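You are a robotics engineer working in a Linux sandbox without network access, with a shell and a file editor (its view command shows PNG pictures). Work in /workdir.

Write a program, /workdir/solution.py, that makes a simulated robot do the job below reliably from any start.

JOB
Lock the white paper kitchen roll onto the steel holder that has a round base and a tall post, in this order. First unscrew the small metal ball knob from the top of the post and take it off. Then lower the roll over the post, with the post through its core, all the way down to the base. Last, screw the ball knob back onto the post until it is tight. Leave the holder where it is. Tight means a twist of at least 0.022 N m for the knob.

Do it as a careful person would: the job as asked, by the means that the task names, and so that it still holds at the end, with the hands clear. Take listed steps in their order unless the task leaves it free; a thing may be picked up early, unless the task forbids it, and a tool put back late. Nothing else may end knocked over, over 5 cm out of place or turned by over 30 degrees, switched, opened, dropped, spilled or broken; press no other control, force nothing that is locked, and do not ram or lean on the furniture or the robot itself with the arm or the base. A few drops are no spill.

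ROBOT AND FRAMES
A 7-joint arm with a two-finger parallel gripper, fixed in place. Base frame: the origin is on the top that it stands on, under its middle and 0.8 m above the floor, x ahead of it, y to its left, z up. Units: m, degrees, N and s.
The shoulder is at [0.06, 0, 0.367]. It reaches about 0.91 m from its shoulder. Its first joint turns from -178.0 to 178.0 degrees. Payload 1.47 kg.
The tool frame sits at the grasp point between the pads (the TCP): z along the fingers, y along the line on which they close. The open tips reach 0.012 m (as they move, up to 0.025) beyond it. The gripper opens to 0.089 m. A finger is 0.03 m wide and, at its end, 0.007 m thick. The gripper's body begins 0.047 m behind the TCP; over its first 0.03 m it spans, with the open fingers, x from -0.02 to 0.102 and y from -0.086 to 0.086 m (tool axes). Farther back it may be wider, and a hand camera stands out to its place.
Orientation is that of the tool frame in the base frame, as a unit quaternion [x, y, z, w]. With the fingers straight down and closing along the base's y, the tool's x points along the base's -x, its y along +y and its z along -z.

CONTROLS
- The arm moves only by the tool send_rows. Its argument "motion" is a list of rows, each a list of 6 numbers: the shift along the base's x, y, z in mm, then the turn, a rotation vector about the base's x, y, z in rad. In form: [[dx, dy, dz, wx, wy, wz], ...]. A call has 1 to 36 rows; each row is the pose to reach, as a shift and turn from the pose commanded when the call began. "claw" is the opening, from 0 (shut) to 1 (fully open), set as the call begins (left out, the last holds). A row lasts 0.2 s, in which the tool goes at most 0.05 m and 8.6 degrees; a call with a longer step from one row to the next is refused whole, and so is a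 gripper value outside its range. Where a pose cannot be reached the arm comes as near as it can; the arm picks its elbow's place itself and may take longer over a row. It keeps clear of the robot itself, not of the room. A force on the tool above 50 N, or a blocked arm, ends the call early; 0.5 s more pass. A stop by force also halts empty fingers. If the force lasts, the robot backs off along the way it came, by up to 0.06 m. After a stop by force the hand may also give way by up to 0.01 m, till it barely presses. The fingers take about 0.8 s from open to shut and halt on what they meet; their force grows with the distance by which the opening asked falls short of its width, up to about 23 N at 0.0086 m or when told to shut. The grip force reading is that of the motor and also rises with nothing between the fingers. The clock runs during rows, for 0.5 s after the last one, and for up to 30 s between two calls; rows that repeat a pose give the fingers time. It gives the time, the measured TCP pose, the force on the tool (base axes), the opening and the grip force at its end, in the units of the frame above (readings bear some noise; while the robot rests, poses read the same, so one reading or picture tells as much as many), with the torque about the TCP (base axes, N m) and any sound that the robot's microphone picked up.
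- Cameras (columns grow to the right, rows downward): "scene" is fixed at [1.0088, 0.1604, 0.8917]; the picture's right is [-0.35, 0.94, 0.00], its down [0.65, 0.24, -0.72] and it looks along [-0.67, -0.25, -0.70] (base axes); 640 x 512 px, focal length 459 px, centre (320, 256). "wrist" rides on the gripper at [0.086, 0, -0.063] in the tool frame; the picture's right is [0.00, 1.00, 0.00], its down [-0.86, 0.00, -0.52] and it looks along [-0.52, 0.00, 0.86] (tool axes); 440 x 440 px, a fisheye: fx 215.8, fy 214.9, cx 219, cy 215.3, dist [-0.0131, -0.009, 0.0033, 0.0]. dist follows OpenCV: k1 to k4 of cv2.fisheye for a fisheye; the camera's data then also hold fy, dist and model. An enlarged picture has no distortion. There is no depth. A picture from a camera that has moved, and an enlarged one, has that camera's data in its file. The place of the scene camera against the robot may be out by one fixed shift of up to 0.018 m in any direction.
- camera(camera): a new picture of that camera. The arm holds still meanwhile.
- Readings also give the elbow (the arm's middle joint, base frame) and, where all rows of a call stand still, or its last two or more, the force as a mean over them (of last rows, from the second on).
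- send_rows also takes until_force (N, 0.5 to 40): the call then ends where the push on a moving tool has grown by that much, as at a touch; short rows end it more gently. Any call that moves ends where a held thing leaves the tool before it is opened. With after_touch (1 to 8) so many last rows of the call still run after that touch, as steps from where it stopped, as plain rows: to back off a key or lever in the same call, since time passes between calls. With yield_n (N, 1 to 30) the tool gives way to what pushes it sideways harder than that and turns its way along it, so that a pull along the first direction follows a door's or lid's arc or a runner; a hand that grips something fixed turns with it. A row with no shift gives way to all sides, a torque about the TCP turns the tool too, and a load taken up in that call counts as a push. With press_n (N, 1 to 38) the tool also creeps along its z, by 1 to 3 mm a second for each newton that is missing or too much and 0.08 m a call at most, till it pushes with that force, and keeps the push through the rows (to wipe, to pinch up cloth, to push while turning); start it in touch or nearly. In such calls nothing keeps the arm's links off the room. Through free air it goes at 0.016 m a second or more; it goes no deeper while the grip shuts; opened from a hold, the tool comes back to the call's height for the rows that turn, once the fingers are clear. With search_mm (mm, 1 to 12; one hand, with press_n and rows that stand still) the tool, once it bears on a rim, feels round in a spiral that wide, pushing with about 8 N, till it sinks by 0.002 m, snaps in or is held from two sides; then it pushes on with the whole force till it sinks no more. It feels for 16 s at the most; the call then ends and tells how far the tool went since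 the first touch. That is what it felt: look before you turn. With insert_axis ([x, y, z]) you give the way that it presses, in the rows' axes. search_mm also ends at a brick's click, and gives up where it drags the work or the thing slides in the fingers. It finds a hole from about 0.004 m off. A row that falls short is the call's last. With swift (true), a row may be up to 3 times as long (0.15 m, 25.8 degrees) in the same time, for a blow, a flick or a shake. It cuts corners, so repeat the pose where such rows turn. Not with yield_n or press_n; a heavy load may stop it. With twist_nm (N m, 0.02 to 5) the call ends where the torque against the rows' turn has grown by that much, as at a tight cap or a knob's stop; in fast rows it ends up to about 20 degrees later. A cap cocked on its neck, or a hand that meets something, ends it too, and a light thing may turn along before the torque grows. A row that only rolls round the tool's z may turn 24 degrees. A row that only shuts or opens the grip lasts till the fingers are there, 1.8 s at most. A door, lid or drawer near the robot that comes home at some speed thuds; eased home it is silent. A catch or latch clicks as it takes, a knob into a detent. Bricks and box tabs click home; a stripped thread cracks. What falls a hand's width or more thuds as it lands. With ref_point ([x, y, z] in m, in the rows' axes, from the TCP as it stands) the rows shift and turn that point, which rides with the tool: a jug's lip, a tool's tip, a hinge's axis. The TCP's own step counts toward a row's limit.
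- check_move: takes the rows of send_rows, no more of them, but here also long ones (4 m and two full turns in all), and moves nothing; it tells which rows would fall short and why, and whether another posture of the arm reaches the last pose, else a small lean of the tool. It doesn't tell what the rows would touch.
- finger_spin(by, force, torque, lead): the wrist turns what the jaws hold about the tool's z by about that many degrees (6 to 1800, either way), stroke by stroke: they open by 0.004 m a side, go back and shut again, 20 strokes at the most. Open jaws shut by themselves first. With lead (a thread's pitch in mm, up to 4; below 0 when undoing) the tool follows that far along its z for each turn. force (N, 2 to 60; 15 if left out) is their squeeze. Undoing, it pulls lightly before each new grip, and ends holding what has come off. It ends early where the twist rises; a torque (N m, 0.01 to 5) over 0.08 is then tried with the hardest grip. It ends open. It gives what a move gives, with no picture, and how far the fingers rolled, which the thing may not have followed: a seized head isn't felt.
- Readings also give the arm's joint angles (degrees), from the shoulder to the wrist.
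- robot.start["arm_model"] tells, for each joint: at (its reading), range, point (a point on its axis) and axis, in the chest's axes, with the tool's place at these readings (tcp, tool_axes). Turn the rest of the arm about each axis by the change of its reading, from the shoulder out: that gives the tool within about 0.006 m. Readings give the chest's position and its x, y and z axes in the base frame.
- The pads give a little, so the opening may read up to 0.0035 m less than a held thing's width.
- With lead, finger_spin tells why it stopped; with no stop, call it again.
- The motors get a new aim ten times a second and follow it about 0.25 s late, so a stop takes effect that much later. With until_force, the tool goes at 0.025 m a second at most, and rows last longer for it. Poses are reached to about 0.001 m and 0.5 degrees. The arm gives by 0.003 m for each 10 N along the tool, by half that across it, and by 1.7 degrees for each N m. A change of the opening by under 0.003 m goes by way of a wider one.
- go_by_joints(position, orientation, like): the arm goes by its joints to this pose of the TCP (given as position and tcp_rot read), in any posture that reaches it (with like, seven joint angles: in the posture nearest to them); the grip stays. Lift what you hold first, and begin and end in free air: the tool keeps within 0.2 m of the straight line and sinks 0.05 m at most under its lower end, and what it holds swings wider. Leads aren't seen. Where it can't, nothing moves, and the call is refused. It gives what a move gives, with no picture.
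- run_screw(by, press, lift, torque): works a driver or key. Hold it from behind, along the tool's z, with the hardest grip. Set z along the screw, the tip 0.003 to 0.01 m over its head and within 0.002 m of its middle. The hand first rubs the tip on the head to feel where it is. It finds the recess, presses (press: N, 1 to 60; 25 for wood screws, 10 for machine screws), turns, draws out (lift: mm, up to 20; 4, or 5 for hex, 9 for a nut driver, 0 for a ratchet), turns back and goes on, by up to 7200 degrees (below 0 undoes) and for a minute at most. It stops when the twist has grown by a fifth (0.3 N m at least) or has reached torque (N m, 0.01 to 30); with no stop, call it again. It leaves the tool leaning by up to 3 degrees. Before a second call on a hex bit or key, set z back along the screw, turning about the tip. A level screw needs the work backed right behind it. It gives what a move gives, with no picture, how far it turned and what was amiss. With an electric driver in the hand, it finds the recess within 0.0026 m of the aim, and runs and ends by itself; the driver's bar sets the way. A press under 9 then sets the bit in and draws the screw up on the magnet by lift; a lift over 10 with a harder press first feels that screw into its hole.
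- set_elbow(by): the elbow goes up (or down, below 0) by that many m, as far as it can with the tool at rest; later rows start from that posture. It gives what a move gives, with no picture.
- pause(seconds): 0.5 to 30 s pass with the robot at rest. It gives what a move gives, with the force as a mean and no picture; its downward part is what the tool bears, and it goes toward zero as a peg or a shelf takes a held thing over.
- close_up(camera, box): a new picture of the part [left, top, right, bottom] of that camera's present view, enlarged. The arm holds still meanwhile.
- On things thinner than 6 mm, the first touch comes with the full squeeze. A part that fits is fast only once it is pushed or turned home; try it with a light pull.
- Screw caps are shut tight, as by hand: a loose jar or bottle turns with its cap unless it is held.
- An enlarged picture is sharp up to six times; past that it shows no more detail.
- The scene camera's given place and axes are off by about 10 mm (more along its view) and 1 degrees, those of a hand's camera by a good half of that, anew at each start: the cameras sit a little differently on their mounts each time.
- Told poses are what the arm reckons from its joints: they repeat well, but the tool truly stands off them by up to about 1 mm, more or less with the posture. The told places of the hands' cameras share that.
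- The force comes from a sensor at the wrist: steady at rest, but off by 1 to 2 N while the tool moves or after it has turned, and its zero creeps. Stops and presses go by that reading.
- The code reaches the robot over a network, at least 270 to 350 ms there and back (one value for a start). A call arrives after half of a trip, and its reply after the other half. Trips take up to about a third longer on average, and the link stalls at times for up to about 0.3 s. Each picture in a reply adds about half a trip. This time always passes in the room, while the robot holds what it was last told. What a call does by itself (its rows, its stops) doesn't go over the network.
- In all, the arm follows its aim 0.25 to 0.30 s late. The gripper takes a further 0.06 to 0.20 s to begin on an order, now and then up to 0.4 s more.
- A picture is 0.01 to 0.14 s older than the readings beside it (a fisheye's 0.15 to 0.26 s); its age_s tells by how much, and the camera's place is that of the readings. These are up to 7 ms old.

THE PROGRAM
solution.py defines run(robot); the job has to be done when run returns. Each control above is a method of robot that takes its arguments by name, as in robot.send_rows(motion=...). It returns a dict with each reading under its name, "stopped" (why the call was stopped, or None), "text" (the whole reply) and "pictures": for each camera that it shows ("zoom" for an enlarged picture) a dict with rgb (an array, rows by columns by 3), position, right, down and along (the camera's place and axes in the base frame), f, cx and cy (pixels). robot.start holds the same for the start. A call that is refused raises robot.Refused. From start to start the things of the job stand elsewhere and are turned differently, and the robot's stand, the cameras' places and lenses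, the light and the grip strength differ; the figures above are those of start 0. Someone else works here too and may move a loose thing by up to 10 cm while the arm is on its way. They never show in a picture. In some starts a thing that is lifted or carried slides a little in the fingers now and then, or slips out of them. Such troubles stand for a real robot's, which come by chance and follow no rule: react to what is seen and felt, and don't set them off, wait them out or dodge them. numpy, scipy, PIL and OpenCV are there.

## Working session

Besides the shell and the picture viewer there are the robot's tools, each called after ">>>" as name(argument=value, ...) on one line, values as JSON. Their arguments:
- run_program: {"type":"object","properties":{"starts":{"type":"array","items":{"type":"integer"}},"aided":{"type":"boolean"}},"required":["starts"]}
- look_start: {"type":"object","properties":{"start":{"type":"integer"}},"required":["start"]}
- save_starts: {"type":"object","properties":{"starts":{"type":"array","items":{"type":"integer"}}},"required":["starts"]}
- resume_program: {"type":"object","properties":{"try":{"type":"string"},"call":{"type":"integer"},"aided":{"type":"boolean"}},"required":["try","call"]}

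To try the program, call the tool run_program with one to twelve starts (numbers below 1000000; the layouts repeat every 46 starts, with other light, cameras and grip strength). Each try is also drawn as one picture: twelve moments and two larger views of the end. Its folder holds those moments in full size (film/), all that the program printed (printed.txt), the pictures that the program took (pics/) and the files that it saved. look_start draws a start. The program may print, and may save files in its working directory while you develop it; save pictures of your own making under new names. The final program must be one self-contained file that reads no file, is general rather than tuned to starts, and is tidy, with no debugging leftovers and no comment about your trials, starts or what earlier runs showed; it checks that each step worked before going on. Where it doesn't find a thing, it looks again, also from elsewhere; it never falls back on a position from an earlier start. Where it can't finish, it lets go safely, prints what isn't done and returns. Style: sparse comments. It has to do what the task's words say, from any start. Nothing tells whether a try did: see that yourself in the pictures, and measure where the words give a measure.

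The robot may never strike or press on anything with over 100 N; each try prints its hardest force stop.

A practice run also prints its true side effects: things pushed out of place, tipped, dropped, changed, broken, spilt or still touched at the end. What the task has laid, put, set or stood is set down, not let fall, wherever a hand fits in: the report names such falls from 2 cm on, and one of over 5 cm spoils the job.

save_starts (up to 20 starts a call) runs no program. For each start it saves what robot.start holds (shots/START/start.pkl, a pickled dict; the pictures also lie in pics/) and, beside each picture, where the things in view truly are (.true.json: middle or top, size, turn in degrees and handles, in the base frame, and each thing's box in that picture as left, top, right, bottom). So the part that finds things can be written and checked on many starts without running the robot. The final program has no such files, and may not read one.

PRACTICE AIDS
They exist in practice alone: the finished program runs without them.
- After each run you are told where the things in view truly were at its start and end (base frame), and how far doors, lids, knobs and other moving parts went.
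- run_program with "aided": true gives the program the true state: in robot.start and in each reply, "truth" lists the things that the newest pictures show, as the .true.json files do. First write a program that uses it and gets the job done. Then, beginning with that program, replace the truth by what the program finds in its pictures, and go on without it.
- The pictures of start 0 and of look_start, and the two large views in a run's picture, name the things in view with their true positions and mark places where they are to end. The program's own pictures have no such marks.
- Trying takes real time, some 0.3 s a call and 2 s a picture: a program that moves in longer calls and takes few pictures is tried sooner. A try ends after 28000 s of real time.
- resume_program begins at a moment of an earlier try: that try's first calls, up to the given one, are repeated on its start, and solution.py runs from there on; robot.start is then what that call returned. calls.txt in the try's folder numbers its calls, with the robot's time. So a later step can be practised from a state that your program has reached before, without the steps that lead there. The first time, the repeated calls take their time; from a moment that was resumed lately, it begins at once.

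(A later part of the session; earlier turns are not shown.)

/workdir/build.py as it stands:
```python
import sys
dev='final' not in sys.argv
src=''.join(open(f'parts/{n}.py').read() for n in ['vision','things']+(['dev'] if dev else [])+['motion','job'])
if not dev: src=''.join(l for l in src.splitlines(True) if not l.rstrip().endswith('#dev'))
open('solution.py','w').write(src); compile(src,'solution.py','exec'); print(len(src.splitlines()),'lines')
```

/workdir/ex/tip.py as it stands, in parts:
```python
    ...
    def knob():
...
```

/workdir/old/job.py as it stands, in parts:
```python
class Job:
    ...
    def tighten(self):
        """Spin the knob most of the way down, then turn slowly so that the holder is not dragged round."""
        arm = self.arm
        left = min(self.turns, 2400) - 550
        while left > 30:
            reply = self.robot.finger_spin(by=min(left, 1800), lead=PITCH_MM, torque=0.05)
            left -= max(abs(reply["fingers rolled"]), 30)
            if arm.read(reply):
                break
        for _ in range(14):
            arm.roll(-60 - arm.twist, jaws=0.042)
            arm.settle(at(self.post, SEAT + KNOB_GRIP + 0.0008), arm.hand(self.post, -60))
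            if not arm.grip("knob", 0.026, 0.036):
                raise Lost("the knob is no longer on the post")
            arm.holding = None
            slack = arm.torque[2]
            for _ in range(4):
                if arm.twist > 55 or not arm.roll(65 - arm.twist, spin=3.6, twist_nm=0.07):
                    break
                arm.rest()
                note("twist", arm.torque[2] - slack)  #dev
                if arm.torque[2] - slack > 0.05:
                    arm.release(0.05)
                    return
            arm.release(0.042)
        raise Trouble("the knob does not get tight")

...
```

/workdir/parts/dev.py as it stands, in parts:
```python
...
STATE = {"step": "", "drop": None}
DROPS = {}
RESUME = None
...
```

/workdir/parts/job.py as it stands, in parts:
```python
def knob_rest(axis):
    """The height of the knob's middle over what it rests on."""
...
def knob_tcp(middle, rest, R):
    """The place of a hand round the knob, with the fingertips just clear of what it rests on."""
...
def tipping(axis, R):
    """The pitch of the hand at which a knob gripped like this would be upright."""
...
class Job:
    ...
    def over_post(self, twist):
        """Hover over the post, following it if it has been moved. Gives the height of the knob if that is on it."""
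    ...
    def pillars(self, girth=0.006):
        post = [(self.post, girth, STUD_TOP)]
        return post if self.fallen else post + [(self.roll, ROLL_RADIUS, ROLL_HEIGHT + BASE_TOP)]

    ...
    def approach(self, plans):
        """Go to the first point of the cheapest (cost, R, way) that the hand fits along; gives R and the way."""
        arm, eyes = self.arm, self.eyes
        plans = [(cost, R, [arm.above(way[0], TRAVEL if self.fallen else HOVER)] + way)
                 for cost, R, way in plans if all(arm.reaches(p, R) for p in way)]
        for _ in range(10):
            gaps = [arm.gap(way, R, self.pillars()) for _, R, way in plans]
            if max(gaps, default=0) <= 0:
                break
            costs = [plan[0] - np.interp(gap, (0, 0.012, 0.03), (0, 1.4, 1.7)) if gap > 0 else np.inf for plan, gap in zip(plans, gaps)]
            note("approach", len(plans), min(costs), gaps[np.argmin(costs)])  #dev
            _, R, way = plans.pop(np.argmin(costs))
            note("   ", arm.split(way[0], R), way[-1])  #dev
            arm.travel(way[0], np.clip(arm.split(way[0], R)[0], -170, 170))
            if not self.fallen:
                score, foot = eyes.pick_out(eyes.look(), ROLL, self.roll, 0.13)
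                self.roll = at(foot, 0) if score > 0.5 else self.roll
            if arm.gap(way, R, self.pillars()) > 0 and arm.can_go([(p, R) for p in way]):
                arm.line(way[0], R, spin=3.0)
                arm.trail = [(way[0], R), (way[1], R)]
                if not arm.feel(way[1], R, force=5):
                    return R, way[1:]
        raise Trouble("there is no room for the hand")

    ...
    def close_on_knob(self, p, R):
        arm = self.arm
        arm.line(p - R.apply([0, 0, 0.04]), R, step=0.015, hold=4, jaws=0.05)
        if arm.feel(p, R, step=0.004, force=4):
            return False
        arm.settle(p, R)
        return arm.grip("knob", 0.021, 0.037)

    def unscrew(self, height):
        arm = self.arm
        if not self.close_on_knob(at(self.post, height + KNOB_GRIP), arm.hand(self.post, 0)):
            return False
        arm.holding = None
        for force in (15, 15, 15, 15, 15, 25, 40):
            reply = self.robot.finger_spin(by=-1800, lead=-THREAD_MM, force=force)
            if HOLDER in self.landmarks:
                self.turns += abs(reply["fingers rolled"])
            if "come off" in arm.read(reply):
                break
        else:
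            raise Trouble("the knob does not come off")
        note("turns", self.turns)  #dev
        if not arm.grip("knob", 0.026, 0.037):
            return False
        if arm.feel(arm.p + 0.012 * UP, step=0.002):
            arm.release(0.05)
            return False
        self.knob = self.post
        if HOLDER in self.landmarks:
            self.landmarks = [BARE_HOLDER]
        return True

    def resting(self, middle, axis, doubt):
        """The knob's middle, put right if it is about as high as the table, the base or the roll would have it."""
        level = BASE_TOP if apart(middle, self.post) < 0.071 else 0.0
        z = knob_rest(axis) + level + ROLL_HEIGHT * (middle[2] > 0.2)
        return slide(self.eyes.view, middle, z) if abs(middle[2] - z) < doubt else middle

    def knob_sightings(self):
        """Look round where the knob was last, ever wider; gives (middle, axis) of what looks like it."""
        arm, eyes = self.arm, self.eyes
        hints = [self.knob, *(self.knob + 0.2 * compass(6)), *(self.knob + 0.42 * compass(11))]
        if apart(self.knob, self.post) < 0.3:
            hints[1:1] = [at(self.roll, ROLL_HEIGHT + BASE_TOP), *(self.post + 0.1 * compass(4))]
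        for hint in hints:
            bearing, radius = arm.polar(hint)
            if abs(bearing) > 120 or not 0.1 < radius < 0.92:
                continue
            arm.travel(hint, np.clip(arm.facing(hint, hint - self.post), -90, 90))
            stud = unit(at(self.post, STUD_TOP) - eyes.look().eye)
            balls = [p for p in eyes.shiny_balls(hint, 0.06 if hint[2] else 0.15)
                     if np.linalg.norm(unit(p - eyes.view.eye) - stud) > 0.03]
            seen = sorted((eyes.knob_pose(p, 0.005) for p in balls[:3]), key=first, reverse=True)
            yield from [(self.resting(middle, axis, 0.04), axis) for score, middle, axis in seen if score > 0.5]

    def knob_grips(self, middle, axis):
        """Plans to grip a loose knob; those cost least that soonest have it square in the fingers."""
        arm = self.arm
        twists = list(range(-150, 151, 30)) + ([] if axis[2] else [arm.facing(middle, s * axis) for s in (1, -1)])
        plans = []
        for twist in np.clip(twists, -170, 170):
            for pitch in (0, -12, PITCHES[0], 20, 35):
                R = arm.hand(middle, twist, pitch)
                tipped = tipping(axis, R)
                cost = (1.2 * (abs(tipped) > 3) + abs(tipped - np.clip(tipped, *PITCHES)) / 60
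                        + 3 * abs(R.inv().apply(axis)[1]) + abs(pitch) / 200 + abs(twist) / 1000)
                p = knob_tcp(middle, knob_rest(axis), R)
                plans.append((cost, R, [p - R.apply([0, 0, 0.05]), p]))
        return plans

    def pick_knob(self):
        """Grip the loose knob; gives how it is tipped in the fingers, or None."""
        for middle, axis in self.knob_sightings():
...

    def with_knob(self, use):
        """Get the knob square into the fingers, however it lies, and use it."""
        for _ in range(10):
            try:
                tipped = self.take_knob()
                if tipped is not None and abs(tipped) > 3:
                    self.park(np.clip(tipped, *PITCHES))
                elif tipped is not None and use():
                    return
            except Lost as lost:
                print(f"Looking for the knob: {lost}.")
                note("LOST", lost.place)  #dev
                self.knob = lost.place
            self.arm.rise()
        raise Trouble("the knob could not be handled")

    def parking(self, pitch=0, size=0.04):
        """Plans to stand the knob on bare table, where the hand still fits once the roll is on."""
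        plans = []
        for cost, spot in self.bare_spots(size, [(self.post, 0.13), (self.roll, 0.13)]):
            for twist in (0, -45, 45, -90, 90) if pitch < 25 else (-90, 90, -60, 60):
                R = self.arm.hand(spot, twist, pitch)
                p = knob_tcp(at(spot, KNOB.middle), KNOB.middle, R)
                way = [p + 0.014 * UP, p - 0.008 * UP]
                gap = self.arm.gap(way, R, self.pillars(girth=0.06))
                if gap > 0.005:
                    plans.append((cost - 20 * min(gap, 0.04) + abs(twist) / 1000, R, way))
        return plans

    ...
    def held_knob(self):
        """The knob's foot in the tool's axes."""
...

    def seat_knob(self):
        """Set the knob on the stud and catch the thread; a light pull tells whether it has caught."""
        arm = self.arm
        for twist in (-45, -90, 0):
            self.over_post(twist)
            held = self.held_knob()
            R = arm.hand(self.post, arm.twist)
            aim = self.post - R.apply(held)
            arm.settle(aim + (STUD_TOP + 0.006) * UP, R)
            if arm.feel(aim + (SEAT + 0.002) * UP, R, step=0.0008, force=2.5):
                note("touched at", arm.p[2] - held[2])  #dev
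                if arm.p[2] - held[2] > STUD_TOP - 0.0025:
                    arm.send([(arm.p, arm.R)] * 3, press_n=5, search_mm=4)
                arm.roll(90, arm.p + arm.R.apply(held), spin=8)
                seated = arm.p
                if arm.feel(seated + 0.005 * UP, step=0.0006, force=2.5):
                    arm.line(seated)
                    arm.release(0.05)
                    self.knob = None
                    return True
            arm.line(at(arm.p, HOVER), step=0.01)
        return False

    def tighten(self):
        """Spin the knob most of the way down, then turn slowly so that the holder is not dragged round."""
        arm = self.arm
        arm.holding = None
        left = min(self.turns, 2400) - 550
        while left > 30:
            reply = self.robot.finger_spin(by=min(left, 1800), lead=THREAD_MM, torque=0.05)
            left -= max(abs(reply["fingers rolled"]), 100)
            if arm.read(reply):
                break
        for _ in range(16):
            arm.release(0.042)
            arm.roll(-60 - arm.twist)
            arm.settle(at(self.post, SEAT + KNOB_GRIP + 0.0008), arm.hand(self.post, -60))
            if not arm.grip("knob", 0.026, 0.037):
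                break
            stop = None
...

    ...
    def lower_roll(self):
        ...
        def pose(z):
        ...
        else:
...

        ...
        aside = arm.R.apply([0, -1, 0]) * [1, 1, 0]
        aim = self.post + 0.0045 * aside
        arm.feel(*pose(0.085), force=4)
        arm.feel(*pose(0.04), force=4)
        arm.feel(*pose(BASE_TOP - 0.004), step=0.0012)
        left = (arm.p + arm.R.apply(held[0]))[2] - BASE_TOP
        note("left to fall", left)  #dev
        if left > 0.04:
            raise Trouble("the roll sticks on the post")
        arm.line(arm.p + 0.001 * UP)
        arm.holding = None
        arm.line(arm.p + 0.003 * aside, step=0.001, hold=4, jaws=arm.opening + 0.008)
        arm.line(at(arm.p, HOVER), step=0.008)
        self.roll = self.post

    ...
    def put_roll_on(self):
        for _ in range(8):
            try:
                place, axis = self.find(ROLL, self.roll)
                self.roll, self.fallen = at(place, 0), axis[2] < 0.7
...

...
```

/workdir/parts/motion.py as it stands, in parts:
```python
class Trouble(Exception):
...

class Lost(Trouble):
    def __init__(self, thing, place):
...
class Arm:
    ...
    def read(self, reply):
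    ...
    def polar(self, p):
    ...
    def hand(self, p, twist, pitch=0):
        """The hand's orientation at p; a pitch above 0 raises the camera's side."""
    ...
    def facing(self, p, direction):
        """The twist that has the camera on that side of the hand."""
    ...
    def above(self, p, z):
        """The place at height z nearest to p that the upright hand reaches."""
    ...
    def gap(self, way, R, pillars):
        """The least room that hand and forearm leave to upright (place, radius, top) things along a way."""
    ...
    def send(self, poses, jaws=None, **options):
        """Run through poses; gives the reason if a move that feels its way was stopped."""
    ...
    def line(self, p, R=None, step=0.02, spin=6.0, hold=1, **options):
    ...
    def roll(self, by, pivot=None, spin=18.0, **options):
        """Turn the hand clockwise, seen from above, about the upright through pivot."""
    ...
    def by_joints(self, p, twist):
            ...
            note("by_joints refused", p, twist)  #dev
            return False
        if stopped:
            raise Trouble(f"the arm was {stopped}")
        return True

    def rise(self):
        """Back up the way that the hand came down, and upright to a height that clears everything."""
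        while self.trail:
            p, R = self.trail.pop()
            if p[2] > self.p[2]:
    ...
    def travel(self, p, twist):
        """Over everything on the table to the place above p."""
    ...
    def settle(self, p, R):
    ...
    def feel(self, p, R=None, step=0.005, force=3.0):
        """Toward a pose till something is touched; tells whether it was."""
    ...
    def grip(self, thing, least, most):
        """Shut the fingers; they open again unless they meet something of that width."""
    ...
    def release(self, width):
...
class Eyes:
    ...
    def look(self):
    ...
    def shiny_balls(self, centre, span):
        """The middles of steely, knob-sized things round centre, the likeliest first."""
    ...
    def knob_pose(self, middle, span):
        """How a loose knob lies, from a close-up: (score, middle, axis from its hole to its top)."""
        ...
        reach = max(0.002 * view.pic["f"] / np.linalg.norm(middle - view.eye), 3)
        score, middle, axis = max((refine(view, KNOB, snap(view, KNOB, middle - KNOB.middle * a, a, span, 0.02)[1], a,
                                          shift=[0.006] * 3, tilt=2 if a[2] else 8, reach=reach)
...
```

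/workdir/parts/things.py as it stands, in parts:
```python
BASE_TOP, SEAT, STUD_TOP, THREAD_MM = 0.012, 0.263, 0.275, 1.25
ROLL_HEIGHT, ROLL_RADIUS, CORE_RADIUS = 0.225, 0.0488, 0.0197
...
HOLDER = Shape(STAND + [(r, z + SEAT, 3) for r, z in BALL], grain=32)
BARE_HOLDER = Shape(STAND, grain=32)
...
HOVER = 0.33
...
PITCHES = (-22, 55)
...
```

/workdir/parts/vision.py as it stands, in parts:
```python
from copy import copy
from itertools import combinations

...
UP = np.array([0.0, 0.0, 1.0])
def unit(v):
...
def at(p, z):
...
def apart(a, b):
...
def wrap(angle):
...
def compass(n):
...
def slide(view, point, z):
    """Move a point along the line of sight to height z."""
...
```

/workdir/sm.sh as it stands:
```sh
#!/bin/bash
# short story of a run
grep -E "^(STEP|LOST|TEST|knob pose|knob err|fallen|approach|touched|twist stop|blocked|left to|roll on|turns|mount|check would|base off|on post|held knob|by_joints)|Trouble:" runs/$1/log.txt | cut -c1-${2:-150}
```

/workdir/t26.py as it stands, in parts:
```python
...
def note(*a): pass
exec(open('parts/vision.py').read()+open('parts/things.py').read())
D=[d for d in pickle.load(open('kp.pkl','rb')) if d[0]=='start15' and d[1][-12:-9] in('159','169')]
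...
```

```bash
cd /workdir && python3 - <<'E'
def sub(path,a,b):
    s=open(path).read(); assert s.count(a)==1,(path,a,s.count(a)); open(path,'w').write(s.replace(a,b))
def between(path,a,b,new):
    s=open(path).read(); i=s.index(a); j=s.index(b,i); open(path,'w').write(s[:i]+new+s[j:])
V,M,J='parts/vision.py','parts/motion.py','parts/job.py'
sub(M,'a, span, 0.02)[1], a,','a, span, 0.03)[1], a,')
sub(M,'''class Lost(Trouble):''','''class NoRoom(Trouble):
    pass


class Lost(Trouble):''')
sub(J,'raise Trouble("there is no room for the hand")','raise NoRoom("there is no room for the hand")')
sub(J,'''        return post if self.fallen else post + [(self.roll, ROLL_RADIUS, ROLL_HEIGHT + BASE_TOP)]''',
'''        if self.fallen or self.knob is not None and self.knob[2] > 0.2:
            return post
        return post + [(self.roll, ROLL_RADIUS, ROLL_HEIGHT + BASE_TOP)]''')
sub(J,'''        if arm.feel(p, R, step=0.004, force=4):
            return False
        arm.settle(p, R)
        return arm.grip("knob", 0.021, 0.037)
''','''        if not arm.feel(p, R, step=0.004, force=4):
            arm.settle(p, R)
        elif np.linalg.norm(p - arm.p) < 0.007:
            arm.line(arm.p + 0.001 * UP)
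        else:
            return False
        return arm.grip("knob", 0.021, 0.037)
''')
sub(J,'''            return False
        if arm.feel(arm.p + 0.012 * UP, step=0.002):
            arm.release(0.05)
            return False
        self.knob = self.post
        if HOLDER in self.landmarks:
            self.landmarks = [BARE_HOLDER]
        return True
''','''            return False
        if arm.feel(arm.p + 0.012 * UP, step=0.002):
            arm.release(0.05)
            return False
        return True
''')
sub(J,'''        note("turns", self.turns)  #dev
''','''        note("turns", self.turns)  #dev
        self.knob = self.post = at(arm.p, 0)
        if HOLDER in self.landmarks:
            self.landmarks = [BARE_HOLDER, HOLDER]
''')
sub(J,'''            if HOLDER in self.landmarks:
                self.turns +=''','''            if self.landmarks == [HOLDER]:
                self.turns +=''')
sub(J,'''        if HOLDER in self.landmarks:
            self.landmarks = [BARE_HOLDER, HOLDER]''','''        if self.landmarks == [HOLDER]:
            self.landmarks = [BARE_HOLDER, HOLDER]''')
between(J,'    def resting(','    def with_knob(','''    def resting(self, middle, axis, doubt):
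        """The knob's middle, put right if it is about as high as the table, the base or the roll would have it."""
        level = BASE_TOP if apart(middle, self.post) < 0.071 else 0.0
        z = knob_rest(axis) + level + ROLL_HEIGHT * (middle[2] > 0.2)
        return slide(self.eyes.view, middle, z) if abs(middle[2] - z) < doubt else middle

    def knob_hints(self):
        """Where the knob was last, then ever wider round it, then all that again from another side."""
        last = at(self.knob, 0)
        hints = [last, *(last + 0.19 * compass(6))]
        if apart(last, self.roll) < 0.12:
            hints.insert(1, at(self.roll, ROLL_HEIGHT))
        if apart(last, self.post) < 0.3:
            hints += list(self.post + 0.1 * compass(3))
        for side in (0, 180):
            for hint in hints + list(last + 0.4 * compass(12)):
                bearing, radius = self.arm.polar(hint)
                if abs(bearing) < 120 and 0.1 < radius < 0.92:
                    yield hint, np.clip(wrap(self.arm.facing(hint, hint - self.post) + side), -120, 120)

    def knob_sightings(self):
        """Look round for the knob; gives (middle, axis) of what looks like it."""
        arm, eyes = self.arm, self.eyes
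        for hint, twist in self.knob_hints():
            arm.travel(hint, twist)
            stud = unit(at(self.post, STUD_TOP) - eyes.look().eye)
            balls = [p for p in eyes.shiny_balls(hint, 0.045 if hint[2] else 0.15)
                     if np.linalg.norm(unit(p - eyes.view.eye) - stud) > 0.03]
            seen = sorted((eyes.knob_pose(p, 0.005) for p in balls[:4]), key=first, reverse=True)
            yield from [(self.resting(middle, axis, 0.1 - 0.4 * hint[2]), axis) for score, middle, axis in seen if score > 0.5]

    def knob_grips(self, middle, axis, blocked):
        """Plans to grip a loose knob; those cost least that soonest have it square in the fingers."""
        arm = self.arm
        twists = list(range(-150, 151, 30)) + ([] if axis[2] else [arm.facing(middle, s * axis) for s in (1, -1)])
        plans = []
        for twist in np.clip(twists, -170, 170):
            for pitch in (0, -12, PITCHES[0], 20, 35):
                R = arm.hand(middle, twist, pitch)
                tipped = tipping(axis, R)
                cost = (1.2 * (abs(tipped) > 3) + abs(tipped - np.clip(tipped, *PITCHES)) / 60
                        + 3 * abs(R.inv().apply(axis)[1]) + abs(pitch) / 200 + abs(twist) / 1000
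                        + 3 * sum(R.inv().apply(jaw_line)[1] ** 6 for jaw_line in blocked))
                p = knob_tcp(middle, knob_rest(axis), R)
                plans.append((cost, R, [p - R.apply([0, 0, 0.06]), p]))
        return plans

    def grip_sighting(self, middle, axis):
        """Check a sighting from nearby and grip it; gives how the knob is tipped in the fingers, or None."""
        blocked = []
        for _ in range(7):
            self.knob = middle
            R, _ = self.approach(self.knob_grips(middle, axis, blocked))
            self.eyes.look()
            score, seen, seen_axis = self.eyes.knob_pose(middle, 0.012)
            if score < 0.5:
                break
            seen = self.resting(seen, seen_axis, 0.005)
            note("knob err", seen - TRUTH["knob"]["centre"] if TRUTH else "")  #dev
            agrees = seen_axis @ axis > 0.95 and np.linalg.norm(seen - middle) < 0.012
            middle, axis = seen, seen_axis
            if agrees:
                if self.close_on_knob(knob_tcp(middle, knob_rest(axis), R), R):
                    return tipping(axis, R)
                blocked.append(R.apply([0, 1, 0]))
        return None

    def take_knob(self):
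        """Grip the knob, on the post or off it; gives how it is tipped in the fingers, or None."""
        if self.knob is None or apart(self.knob, self.post) < 0.06:
            height = self.over_post(0)
            if height is not None:
                return 0.0 if self.unscrew(height) else None
            self.knob = self.post if self.knob is None else self.knob
        for middle, axis in self.knob_sightings():
            with suppress(NoRoom):
                tipped = self.grip_sighting(middle, axis)
                if tipped is not None:
                    return tipped
        raise Trouble("the knob was not found or could not be gripped")

''')
sub(V,'from copy import copy\n','from contextlib import suppress\nfrom copy import copy\n')
sub(J,'''        for _ in range(10):
            try:
                tipped''','''        for _ in range(16):
            try:
                tipped''')
sub(J,'''        for _ in range(8):
            try:
                place, axis''','''        for _ in range(14):
            try:
                place, axis''')
sub(J,'''                way = [p + 0.014 * UP, p - 0.008 * UP]''','''                way = [p + 0.018 * UP, p - 0.008 * UP]''')
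between(J,'    def seat_knob(','    def tighten(','''    def seat_knob(self):
        """Set the knob on the stud and give it its first turn; it has to sink onto the stud for that."""
        arm = self.arm
        for twist in (-45, -90, 0):
            self.over_post(twist)
            held = self.held_knob()
            R = arm.hand(self.post, arm.twist)
            aim = self.post - R.apply(held)
            arm.settle(aim + (STUD_TOP + 0.006) * UP, R)
            if arm.feel(aim + (SEAT + 0.002) * UP, R, step=0.0008, force=2.5):
                note("touched at", arm.p[2] - held[2])  #dev
                if arm.p[2] - held[2] > STUD_TOP - 0.0025:
                    arm.send([(arm.p, arm.R)] * 3, press_n=5, search_mm=4)
                    note("touched after search at", arm.p[2] - held[2])  #dev
                if arm.p[2] - held[2] < STUD_TOP - 0.0025:
                    arm.roll(120, arm.p + arm.R.apply(held), spin=8)
                    arm.release(0.05)
                    self.knob = None
                    return True
            arm.line(at(arm.p, HOVER), step=0.01)
        return False

''')
between(J,'''        aim = self.post + 0.0045 * aside''','''        if left > 0.04:''','''        aim = self.post + 0.0045 * aside
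        arm.feel(*pose(0.085), force=4)
        arm.feel(*pose(0.04), force=4)
        for more in (0.002, 0.002, 0.0):
            arm.feel(*pose(BASE_TOP - 0.004), step=0.0012)
            left = (arm.p + arm.R.apply(held[0]))[2] - BASE_TOP
            note("left to fall", left)  #dev
            if left < 0.008 or not more:
                break
            aim = aim + more * aside
            arm.feel(arm.p + 0.002 * UP + more * aside, step=0.001, force=2)
''')
E
python3 build.py; for s in 0 4 6 8 15 26; do ./sm.sh 024_start$s | grep -E "^(touched|held knob|left)" | cut -c1-120; done; grep -A8 "^touched" runs/024_start0/log.txt | cut -c1-170
```

```text
1403 lines
left to fall 0.0166
held knob [-0.0009 -0.0002  0.0262] true (array([-0.0007, -0.0006,  0.0267]), 0)
touched at 0.2703
left to fall 0.0163
held knob [ 0.0009 -0.0001  0.0256] true (array([ 0.0013, -0.    ,  0.0261]), 0)
touched at 0.2709
left to fall 0.0171
held knob [-0.0001  0.0004  0.0265] true (array([0.0003, 0.0003, 0.0273]), 0)
touched at 0.2704
held knob [-0.0028  0.0002  0.0277] true (array([-0.0015,  0.0001,  0.0276]), 1)
touched at 0.2746
left to fall 0.0034
held knob [-0.0002  0.0002  0.0263] true (array([ 0.0005, -0.0001,  0.0268]), 0)
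touched at 0.2697
left to fall 0.0239
held knob [-0.0004  0.      0.0262] true (array([-0.0001, -0.0003,  0.0262]), 0)
touched at 0.27
touched at 0.2703
  . 385.9 [0.3021, -0.0707, 0.2963] J [-25, -45, 8, 159, 6, 66, 40] F [1.7, 0.9, -0.9] T -0.02 op 0.0308    
  . 387.3 [0.3021, -0.0707, 0.2962] J [-25, -45, 8, 159, 6, 66, 40] F [0.5, -0.2, -0.4] T 0.0 op 0.0308 stopped in row 3: the force on the tool changed by as much a   [('
  . 388.7 [0.3021, -0.0707, 0.2962] J [-25, -45, 8, 159, 6, 66, 40] F [0.4, -0.1, -0.1] T 0.01 op 0.0308    
  . 391.2 [0.3021, -0.0707, 0.2962] J [-25, -45, 8, 159, 6, 66, 40] F [-0.08, -0.11, -0.05] T 0.01 op 0.0504    
  . 393.1 [0.3016, -0.0713, 0.33] J [-25, -46, 7, 154, 5, 72, 40] F [-0.2, -0.1, 0.0] T 0.0 op 0.0504    
  . 396.3 [0.3013, -0.0708, 0.3299] J [-13, -46, -3, 154, -2, 72, 2] F [0.3, 0.2, -0.7] T 0.0 op 0.0888    
measure KNOB 0.81 0.86 [ 0.3019 -0.0704  0.2698]
on post 0.2698 [0.0005 0.0001 0.    ] [-0.0001 -0.0004]
```

```bash
cd /workdir && python3 - <<'E'
def sub(path,a,b):
    s=open(path).read(); assert s.count(a)==1,(path,a,s.count(a)); open(path,'w').write(s.replace(a,b))
J='parts/job.py'
sub(J,'''        if self.fallen or self.knob is not None and self.knob[2] > 0.2:
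            return post
        return post + [(self.roll, ROLL_RADIUS, ROLL_HEIGHT + BASE_TOP)]''','''        return post if self.fallen else post + [(self.roll, ROLL_RADIUS, ROLL_HEIGHT + BASE_TOP)]''')
sub(J,'''            self.knob = middle
''','''            self.knob = at(middle, 0)
''')
sub(J,'''        arm, eyes = self.arm, self.eyes
        plans = [(cost, R, [arm.above(''','''        arm, eyes = self.arm, self.eyes

        def room(R, way):
            return arm.gap(way, R, self.pillars()[:1 if way[-1][2] > ROLL_HEIGHT else 2])

        plans = [(cost, R, [arm.above(''')
sub(J,'gaps = [arm.gap(way, R, self.pillars()) for _, R, way in plans]','gaps = [room(R, way) for _, R, way in plans]')
sub(J,'if arm.gap(way, R, self.pillars()) > 0 and arm.can_go','if room(R, way) > 0 and arm.can_go')
sub(J,'''            costs = [plan[0] - np.interp(gap, (0, 0.012, 0.03), (0, 1.4, 1.7)) if gap > 0 else np.inf for plan, gap in zip(plans, gaps)]''','''            costs = [plan[0] + np.interp(gap, (0, 1e-4, 0.012, 0.03), (1e3, 1.7, 0.3, 0)) for plan, gap in zip(plans, gaps)]''')
sub('parts/dev.py','DROPS = {}','DROPS = {0.2556:("taking",0.15),0.3484:("screwing",0.85),0.3128:("lowering",0.8),0.3855:("screwing",0.6),0.393:("lowering",0.55)}')
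E
python3 build.py; python3 tab.py | head -50 | cut -c1-140
```

```text
1405 lines
0 tcp [0.2556, -0.2694, 0.5326] [0.0, 1.0, 0.0, 0.0] cam [1.0088 0.1604 0.8917] 458.8
      kitchen roll stand [0.302, -0.07, 0.138] [0.148, 0.148, 0.275] [0.0, 0.275] -73.0 0
      kitchen roll [0.739, -0.04, 0.113] [0.099, 0.099, 0.225] [0.0, 0.225] 85.0 0
      knob [0.302, -0.07, 0.275] [0.031, 0.033, 0.025] [0.263, 0.288] -73.0 0
1 tcp [0.3484, -0.3045, 0.5596] [0.001, 1.0, 0.0, 0.0] cam [0.8447 0.3211 0.8562] 462.7
      kitchen roll stand [0.416, -0.01, 0.138] [0.148, 0.148, 0.275] [0.0, 0.275] 139.0 0
      kitchen roll [0.643, 0.051, 0.113] [0.099, 0.099, 0.225] [0.0, 0.225] 43.0 0
      knob [0.416, -0.01, 0.275] [0.031, 0.033, 0.025] [0.263, 0.288] 139.0 0
2 tcp [0.3128, -0.069, 0.5082] [0.0, 1.0, 0.0, -0.001] cam [0.6905 0.3799 0.9541] 666.5
      kitchen roll stand [0.294, -0.013, 0.138] [0.148, 0.148, 0.275] [0.0, 0.275] -112.0 0
      kitchen roll [0.641, -0.096, 0.113] [0.099, 0.099, 0.225] [0.0, 0.225] -179.0 0
      knob [0.294, -0.013, 0.275] [0.031, 0.033, 0.025] [0.263, 0.288] -112.0 0
3 tcp [0.3855, 0.2563, 0.5799] [0.0, 1.0, 0.0, 0.0] cam [ 0.8981 -0.2715  0.9684] 611.1
      kitchen roll stand [0.461, 0.041, 0.138] [0.148, 0.148, 0.275] [0.0, 0.275] 31.0 0
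      kitchen roll [0.792, 0.086, 0.113] [0.099, 0.099, 0.225] [0.0, 0.225] 127.0 0
      knob [0.461, 0.041, 0.275] [0.031, 0.033, 0.025] [0.263, 0.288] 31.0 0
4 tcp [0.3108, -0.0769, 0.5474] [0.0, 1.0, 0.0, 0.0] cam [ 0.5887 -0.9187  0.8945] 703.4
      kitchen roll stand [0.231, -0.045, 0.138] [0.148, 0.148, 0.275] [0.0, 0.275] -121.0 0
      kitchen roll [0.426, 0.015, 0.113] [0.099, 0.099, 0.225] [0.0, 0.225] -141.0 0
      knob [0.231, -0.045, 0.275] [0.031, 0.033, 0.025] [0.263, 0.288] -121.0 0
5 tcp [0.393, -0.1758, 0.5823] [0.0, 1.0, 0.0, 0.0] cam [1.1046 0.4221 0.7685] 499.3
      kitchen roll stand [0.326, -0.042, 0.138] [0.148, 0.148, 0.275] [0.0, 0.275] 9.0 0
      kitchen roll [0.83, 0.033, 0.113] [0.099, 0.099, 0.225] [0.0, 0.225] 31.0 0
      knob [0.326, -0.042, 0.275] [0.031, 0.033, 0.025] [0.263, 0.288] 9.0 0
6 tcp [0.0633, -0.424, 0.5318] [0.0, 1.0, -0.001, 0.0] cam [-0.7389 -0.2975  1.1015] 703.4
      kitchen roll stand [0.149, -0.18, 0.138] [0.148, 0.148, 0.275] [0.0, 0.275] 63.0 0
      kitchen roll [0.47, -0.444, 0.113] [0.099, 0.099, 0.225] [0.0, 0.225] -126.0 0
      knob [0.149, -0.18, 0.275] [0.031, 0.033, 0.025] [0.263, 0.288] 63.0 0
7 tcp [0.3725, -0.2488, 0.5912] [0.001, 1.0, 0.0, 0.0] cam [ 0.0901 -0.6569  0.9059] 703.4
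      kitchen roll stand [0.251, 0.032, 0.138] [0.148, 0.148, 0.275] [0.0, 0.275] 71.0 0
      kitchen roll [0.742, 0.027, 0.113] [0.099, 0.099, 0.225] [0.0, 0.225] 134.0 0
      knob [0.251, 0.032, 0.275] [0.031, 0.033, 0.025] [0.263, 0.288] 71.0 0
8 tcp [0.4452, -0.1688, 0.4944] [0.001, 1.0, 0.0, 0.0] cam [0.758  0.4362 0.8778] 641.7
      kitchen roll stand [0.445, 0.049, 0.138] [0.148, 0.148, 0.275] [0.0, 0.275] 171.0 0
      kitchen roll [0.661, -0.024, 0.113] [0.099, 0.099, 0.225] [0.0, 0.225] 60.0 0
      knob [0.445, 0.049, 0.275] [0.031, 0.033, 0.025] [0.263, 0.288] 171.0 0
9 tcp [0.3758, -0.0773, 0.5151] [0.0, 1.0, -0.001, 0.0] cam [ 0.5963 -0.6576  0.7608] 654.4
      kitchen roll stand [0.445, 0.016, 0.138] [0.148, 0.148, 0.275] [0.0, 0.275] -73.0 0
      kitchen roll [0.778, 0.067, 0.113] [0.099, 0.099, 0.225] [0.0, 0.225] -142.0 0
      knob [0.445, 0.016, 0.275] [0.031, 0.033, 0.025] [0.263, 0.288] -73.0 0
10 tcp [0.4056, 0.25, 0.4983] [0.0, 1.0, 0.0, 0.0] cam [0.9268 0.0461 0.9195] 485.5
      kitchen roll stand [0.363, 0.056, 0.138] [0.148, 0.148, 0.275] [0.0, 0.275] 79.0 0
      kitchen roll [0.628, -0.031, 0.113] [0.099, 0.099, 0.225] [0.0, 0.225] -122.0 0
      knob [0.363, 0.056, 0.275] [0.031, 0.033, 0.025] [0.263, 0.288] 79.0 0
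11 tcp [0.3869, -0.0628, 0.5682] [0.0, 1.0, -0.001, 0.0] cam [ 0.8888 -0.7033  1.2664] 703.4
      kitchen roll stand [0.366, 0.008, 0.138] [0.148, 0.148, 0.275] [0.0, 0.275] -15.0 0
      kitchen roll [0.869, 0.049, 0.113] [0.099, 0.099, 0.225] [0.0, 0.225] -66.0 0
      knob [0.366, 0.008, 0.275] [0.031, 0.033, 0.025] [0.263, 0.288] -15.0 0
12 tcp [0.3904, -0.2076, 0.5922] [0.0, 1.0, 0.0, 0.0] cam [ 0.1384 -0.6258  0.7599] 694.6
      kitchen roll stand [0.397, -0.043, 0.138] [0.148, 0.148, 0.275] [0.0, 0.275] 151.0 0Exception ignored on flushing sys.stdout:
BrokenPipeError: [Errno 32] Broken pipe
```

>>> run_program(starts=[0,1,2,3,5,8], aided=true)

```text
start 0: the program ran to its end; ended at 448 s after 147 calls; force stops 0; side effects: none; picture: runs/025_start0/film.png
truly, at the start (base frame, m): kitchen roll stand middle [0.302, -0.07, 0.138], turned -73.0 degrees; kitchen roll middle [0.739, -0.04, 0.113], turned 85.0 degrees; knob middle [0.302, -0.07, 0.275], turned -73.0 degrees
truly, at the end (base frame, m): kitchen roll stand middle [0.302, -0.07, 0.138], turned -73.0 degrees; kitchen roll middle [0.739, -0.04, 0.113], turned 85.0 degrees
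truly, parts that move: griddle dial turns from 0 (shut) to 240 (open) degrees: 0 at the start, 0 to 0 on the way, 0 at the end; drip tray slides from 0 (shut) to 85 (open) mm: 0 at the start, 0 to 0 on the way, 0 at the end
Looking for the knob: the knob slipped out of the fingers.
Not done: taking the knob off; lowering the roll over the post; screwing the knob back on tight (the arm did not get where it was sent).

start 1: the program ran to its end; ended at 1098 s after 381 calls; force stops 0; side effects: none; picture: runs/025_start1/film.png
truly, at the start (base frame, m): kitchen roll stand middle [0.416, -0.01, 0.138], turned 139.0 degrees; kitchen roll middle [0.643, 0.051, 0.113], turned 43.0 degrees; knob middle [0.416, -0.01, 0.275], turned 139.0 degrees
truly, at the end (base frame, m): kitchen roll stand middle [0.413, -0.012, 0.138], turned 134.0 degrees; kitchen roll middle [0.401, -0.013, 0.125], turned 24.0 degrees; knob middle [0.413, -0.012, 0.275], turned 23.0 degrees
truly, parts that move: griddle dial turns from 0 (shut) to 240 (open) degrees: 0 at the start, 0 to 0 on the way, 0 at the end; drip tray slides from 0 (shut) to 85 (open) mm: 0 at the start, 0 to 0 on the way, 0 at the end
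Looking for the knob: the knob slipped out of the fingers.
Looking for the knob: the knob slipped out of the fingers.
Done: the roll is on the holder and the knob is tight.

start 2: the program ran to its end; ended at 344 s after 76 calls; force stops 0; side effects: roll stand roll is still touched; roll stand roll was dropped, not set down; picture: runs/025_start2/film.png
truly, at the start (base frame, m): kitchen roll stand middle [0.294, -0.013, 0.138], turned -112.0 degrees; kitchen roll middle [0.641, -0.096, 0.113], turned -179.0 degrees; knob middle [0.294, -0.013, 0.275], turned -112.0 degrees
truly, at the end (base frame, m): kitchen roll stand middle [0.294, -0.013, 0.138], turned -112.0 degrees; kitchen roll middle [0.501, 0.07, 0.056], turned 131.0 degrees; knob middle [0.58, 0.055, 0.013], turned 70.0 degrees; lettuce leaf middle [0.5, 0.239, 0.025], its own corners [[0.467, 0.196, 0.024], [0.52, 0.191, 0.022], [0.546, 0.276, 0.036], [0.461, 0.269, 0.03]], 100% lying open; lettuce leaf middle [0.496, 0.238, 0.021], its own corners [[0.445, 0.212, 0.019], [0.529, 0.187, 0.021], [0.524, 0.279, 0.027], [0.449, 0.276, 0.023]], 100% lying open; bun top middle [0.613, 0.242, 0.031]; tomato slice middle [0.394, 0.21, 0.022]; bamboo board middle [0.43, 0.277, 0.01], turned 5.0 degrees; bun top middle [0.595, 0.37, 0.03]; tomato slice middle [0.38, 0.345, 0.022]; bun bottom middle [0.268, 0.218, 0.028]; bun bottom middle [0.267, 0.321, 0.028]; slotted turner middle [0.867, 0.172, 0.02], turned 0.0 degrees
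Looking for the roll: the roll slipped out of the fingers.
Not done: lowering the roll over the post; screwing the knob back on tight (the arm did not get where it was sent).
The hand could not be taken clear (the arm did not get where it was sent).

start 3: the program ran to its end; ended at 1048 s after 378 calls; force stops 0; side effects: none; picture: runs/025_start3/film.png
truly, at the start (base frame, m): kitchen roll stand middle [0.461, 0.041, 0.138], turned 31.0 degrees; kitchen roll middle [0.792, 0.086, 0.113], turned 127.0 degrees; knob middle [0.461, 0.041, 0.275], turned 31.0 degrees
truly, at the end (base frame, m): kitchen roll stand middle [0.449, 0.036, 0.138], turned 29.0 degrees; kitchen roll middle [0.441, 0.034, 0.125], turned 122.0 degrees; knob middle [0.449, 0.036, 0.275], turned -20.0 degrees; tomato slice middle [0.394, 0.26, 0.022]
truly, parts that move: tomato ketchup bottle flip lid turns from 0 (shut) to 150 (open) degrees: -0 at the start, -0 to -0 on the way, -0 at the end; drip tray slides from 0 (shut) to 85 (open) mm: 0 at the start, 0 to 0 on the way, 0 at the end
Looking for the knob: the knob slipped out of the fingers.
Done: the roll is on the holder and the knob is tight.

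start 5: the program ran to its end; ended at 308 s after 66 calls; force stops 0; side effects: none; picture: runs/025_start5/film.png
truly, at the start (base frame, m): kitchen roll stand middle [0.326, -0.042, 0.138], turned 9.0 degrees; kitchen roll middle [0.83, 0.033, 0.113], turned 31.0 degrees; knob middle [0.326, -0.042, 0.275], turned 9.0 degrees
truly, at the end (base frame, m): kitchen roll stand middle [0.325, -0.043, 0.138], turned 10.0 degrees; kitchen roll middle [0.864, -0.012, 0.05], turned -89.0 degrees; knob middle [0.604, 0.056, 0.013], turned -156.0 degrees
truly, parts that move: tomato ketchup bottle flip lid turns from 0 (shut) to 150 (open) degrees: -0 at the start, -0 to -0 on the way, -0 at the end
Looking for the roll: the roll slipped out of the fingers.
Not done: lowering the roll over the post; screwing the knob back on tight (there is no room for the hand).

start 8: the program ran to its end; ended at 653 s after 172 calls; force stops 0; side effects: none; picture: runs/025_start8/film.png
truly, at the start (base frame, m): kitchen roll stand middle [0.445, 0.049, 0.138], turned 171.0 degrees; kitchen roll middle [0.661, -0.024, 0.113], turned 60.0 degrees; knob middle [0.445, 0.049, 0.275], turned 171.0 degrees
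truly, at the end (base frame, m): kitchen roll stand middle [0.441, 0.047, 0.138], turned 169.0 degrees; kitchen roll middle [0.433, 0.044, 0.125], turned 69.0 degrees; knob middle [0.441, 0.047, 0.275], turned 156.0 degrees; tomato slice middle [0.394, 0.26, 0.022]
Looking for the knob: the knob slipped out of the fingers.
Done: the roll is on the holder and the knob is tight.
```

```bash
cd /workdir; for s in 0 2 5; do echo == $s; ./sm.sh 025_start$s 170 | tail -22; done; echo; tail -32 runs/025_start0/log.txt | cut -c1-200
```

```text
== 0
knob pose 0.66 0.74 [ 0.3316 -0.0684  0.024 ] [0.6639 0.7188 0.206 ] ([0.333, -0.068, 0.025], 0, -101.0)
by_joints refused [ 0.177 -0.094  0.4  ] 120.0
knob pose 0.71 0.38 [ 0.048  -0.1516 -0.0424] [ 0.9922  0.0587 -0.11  ] ([0.333, -0.068, 0.025], 0, -101.0)
knob pose 0.73 0.6 [-0.013  -0.1492 -0.042 ] [-0.9767 -0.1018  0.1889] ([0.333, -0.068, 0.025], 0, -101.0)
knob pose 0.39 0.02 [ 0.3302 -0.1514  0.0229] [-0.006   0.995   0.0992] ([0.333, -0.068, 0.025], 0, -101.0)
knob pose 0.42 0.21 [ 0.2593 -0.2252  0.0271] [-0.4825 -0.8759  0.001 ] ([0.333, -0.068, 0.025], 0, -101.0)
knob pose 0.75 0.63 [ 0.3338 -0.0677  0.0267] [ 0.002  -0.0031  1.    ] ([0.333, -0.068, 0.025], 0, -101.0)
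approach 55 1.9013 0.0098
knob pose 0.75 0.69 [ 0.332  -0.068   0.0242] [0.01   0.0099 0.9999] ([0.333, -0.068, 0.025], 0, -101.0)
knob pose 0.66 0.25 [ 0.3341 -0.0697  0.022 ] [0.0013 0.0002 1.    ] ([0.333, -0.068, 0.025], 0, -101.0)
knob pose 0.47 0.38 [ 0.3281 -0.0766 -0.024 ] [-0.6662 -0.7455 -0.0178] ([0.333, -0.068, 0.025], 0, -101.0)
knob pose 0.76 0.57 [ 0.3359 -0.065   0.0178] [-0.0016 -0.0007  1.    ] ([0.333, -0.068, 0.025], 0, -101.0)
knob pose 0.5 0.15 [ 0.2735 -0.1754 -0.0022] [-0.324  -0.9456 -0.0284] ([0.333, -0.068, 0.025], 0, -101.0)
knob pose 0.73 0.6 [ 0.7808  0.2268 -0.0392] [0.9916 0.1295 0.0026] ([0.333, -0.068, 0.025], 0, -101.0)
approach 14 2.2263 0.1179
knob pose 0.66 0.52 [ 0.7752  0.2227 -0.0215] [ 0.9711  0.121  -0.2057] ([0.333, -0.068, 0.025], 0, -101.0)
knob pose 0.63 0.37 [0.5703 0.4272 0.0668] [-0.9993 -0.0118 -0.036 ] ([0.333, -0.068, 0.025], 0, -101.0)
approach 45 1.6666 0.2832
knob pose 0.33 0.08 [0.5713 0.4321 0.0045] [-0.9457  0.325  -0.0072] ([0.333, -0.068, 0.025], 0, -101.0)
knob pose 0.46 0.06 [ 0.408   0.4201 -0.0175] [-0.9971 -0.0555 -0.0512] ([0.333, -0.068, 0.025], 0, -101.0)
by_joints refused [-0.0129  0.1329  0.4   ] -28.3582
<run_path>.Trouble: the arm did not get where it was sent
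== 2
STEP finding the holder and the roll
mount [ 0.0027  0.0038 -0.0013 -0.0014 -0.0112 -0.0011] post [ 0.2936 -0.0133  0.    ] worst 0.967 err [-0.0004 -0.0003]
STEP taking the knob off
on post 0.263 [-0.0001 -0.0001  0.    ] [-0.0005 -0.0004]
turns 2210.0
approach 40 -1.6788 0.0541
STEP lowering the roll over the post
TEST DROP
LOST [0.3508 0.0077 0.    ]
fallen roll 0.6986 [0.5122 0.0745 0.0523] [0.7542 0.651  0.0863] ([0.512, 0.076, 0.059], 86, 132.0)
fallen roll 0.7399 [0.5097 0.0747 0.0514] [ 0.7708  0.6364 -0.0301] ([0.512, 0.076, 0.059], 86, 132.0)
approach 10 0.0891 0.1174
<run_path>.Trouble: the arm did not get where it was sent
== 5
STEP finding the holder and the roll
mount [ 0.0002  0.0036  0.005   0.0037 -0.0017 -0.0012] post [ 0.3263 -0.0421  0.    ] worst 0.388 err [ 0.0003 -0.0001]
STEP taking the knob off
on post 0.263 [-0.     -0.0001  0.    ] [ 0.0003 -0.0002]
turns 2200.0
approach 55 -1.9634 0.0761
STEP lowering the roll over the post
LOST [ 0.6079 -0.0038  0.    ]
fallen roll 0.2508 [ 0.7937 -0.0112  0.0491] [-0.9996  0.0279  0.0052] ([0.864, -0.012, 0.05], 90, -89.0)
fallen roll 0.6498 [ 0.8635 -0.0112  0.0501] [0.9997 0.021  0.0154] ([0.864, -0.012, 0.05], 90, -89.0)
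fallen roll 0.7184 [ 0.8637 -0.0112  0.0512] [-0.9998 -0.0047  0.0172] ([0.864, -0.012, 0.05], 90, -89.0)

steely [0.14 0.27 0.47] [0.2784 0.2897 0.0125]
steely [0.07 0.   0.16] [0.161  0.2556 0.0125]
steely [0.15 0.07 0.16] [0.1041 0.3352 0.0125]
steely [0.13 1.   0.51] [0.2197 0.3636 0.0125]
steely [0.04 0.   0.15] [0.1591 0.284  0.0125]
by_joints refused [-0.0129  0.1329  0.4   ] -28.3582
  . 447.8 [-0.0071, 0.1527, 0.3996] J [91, -66, 11, 149, 10, 97, -47] F [-0.1, 0.3, -1.2] T 0.0 op 0.0888   ["row 10 (row 10: the arm would meet the robot's body; short by 0.014 m and 2.0 degrees)"] 
Traceback (most recent call last):
  File "solution.py", line 1395, in run
    step()
    ~~~~^^
  File "solution.py", line 1388, in <lambda>
    (lambda: job.with_knob(job.park), "taking the knob off"),
             ~~~~~~~~~~~~~^^^^^^^^^^
  File "solution.py", line 1046, in with_knob
    tipped = self.take_knob()
  File "solution.py", line 1035, in take_knob
    for middle, axis in self.knob_sightings():
                        ~~~~~~~~~~~~~~~~~~~^^
  File "solution.py", line 985, in knob_sightings
    arm.travel(hint, twist)
    ~~~~~~~~~~^^^^^^^^^^^^^
  File "solution.py", line 621, in travel
    self.arc(goal, self.hand(goal, twist))
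    ~~~~~~~~^^^^^^^^^^^^^^^^^^^^^^^^^^^^^^
  File "solution.py", line 571, in arc
    return self.send(poses, **options)
           ~~~~~~~~~^^^^^^^^^^^^^^^^^^
  File "solution.py", line 549, in send
    raise Trouble("the arm did not get where it was sent")
<run_path>.Trouble: the arm did not get where it was sent
```

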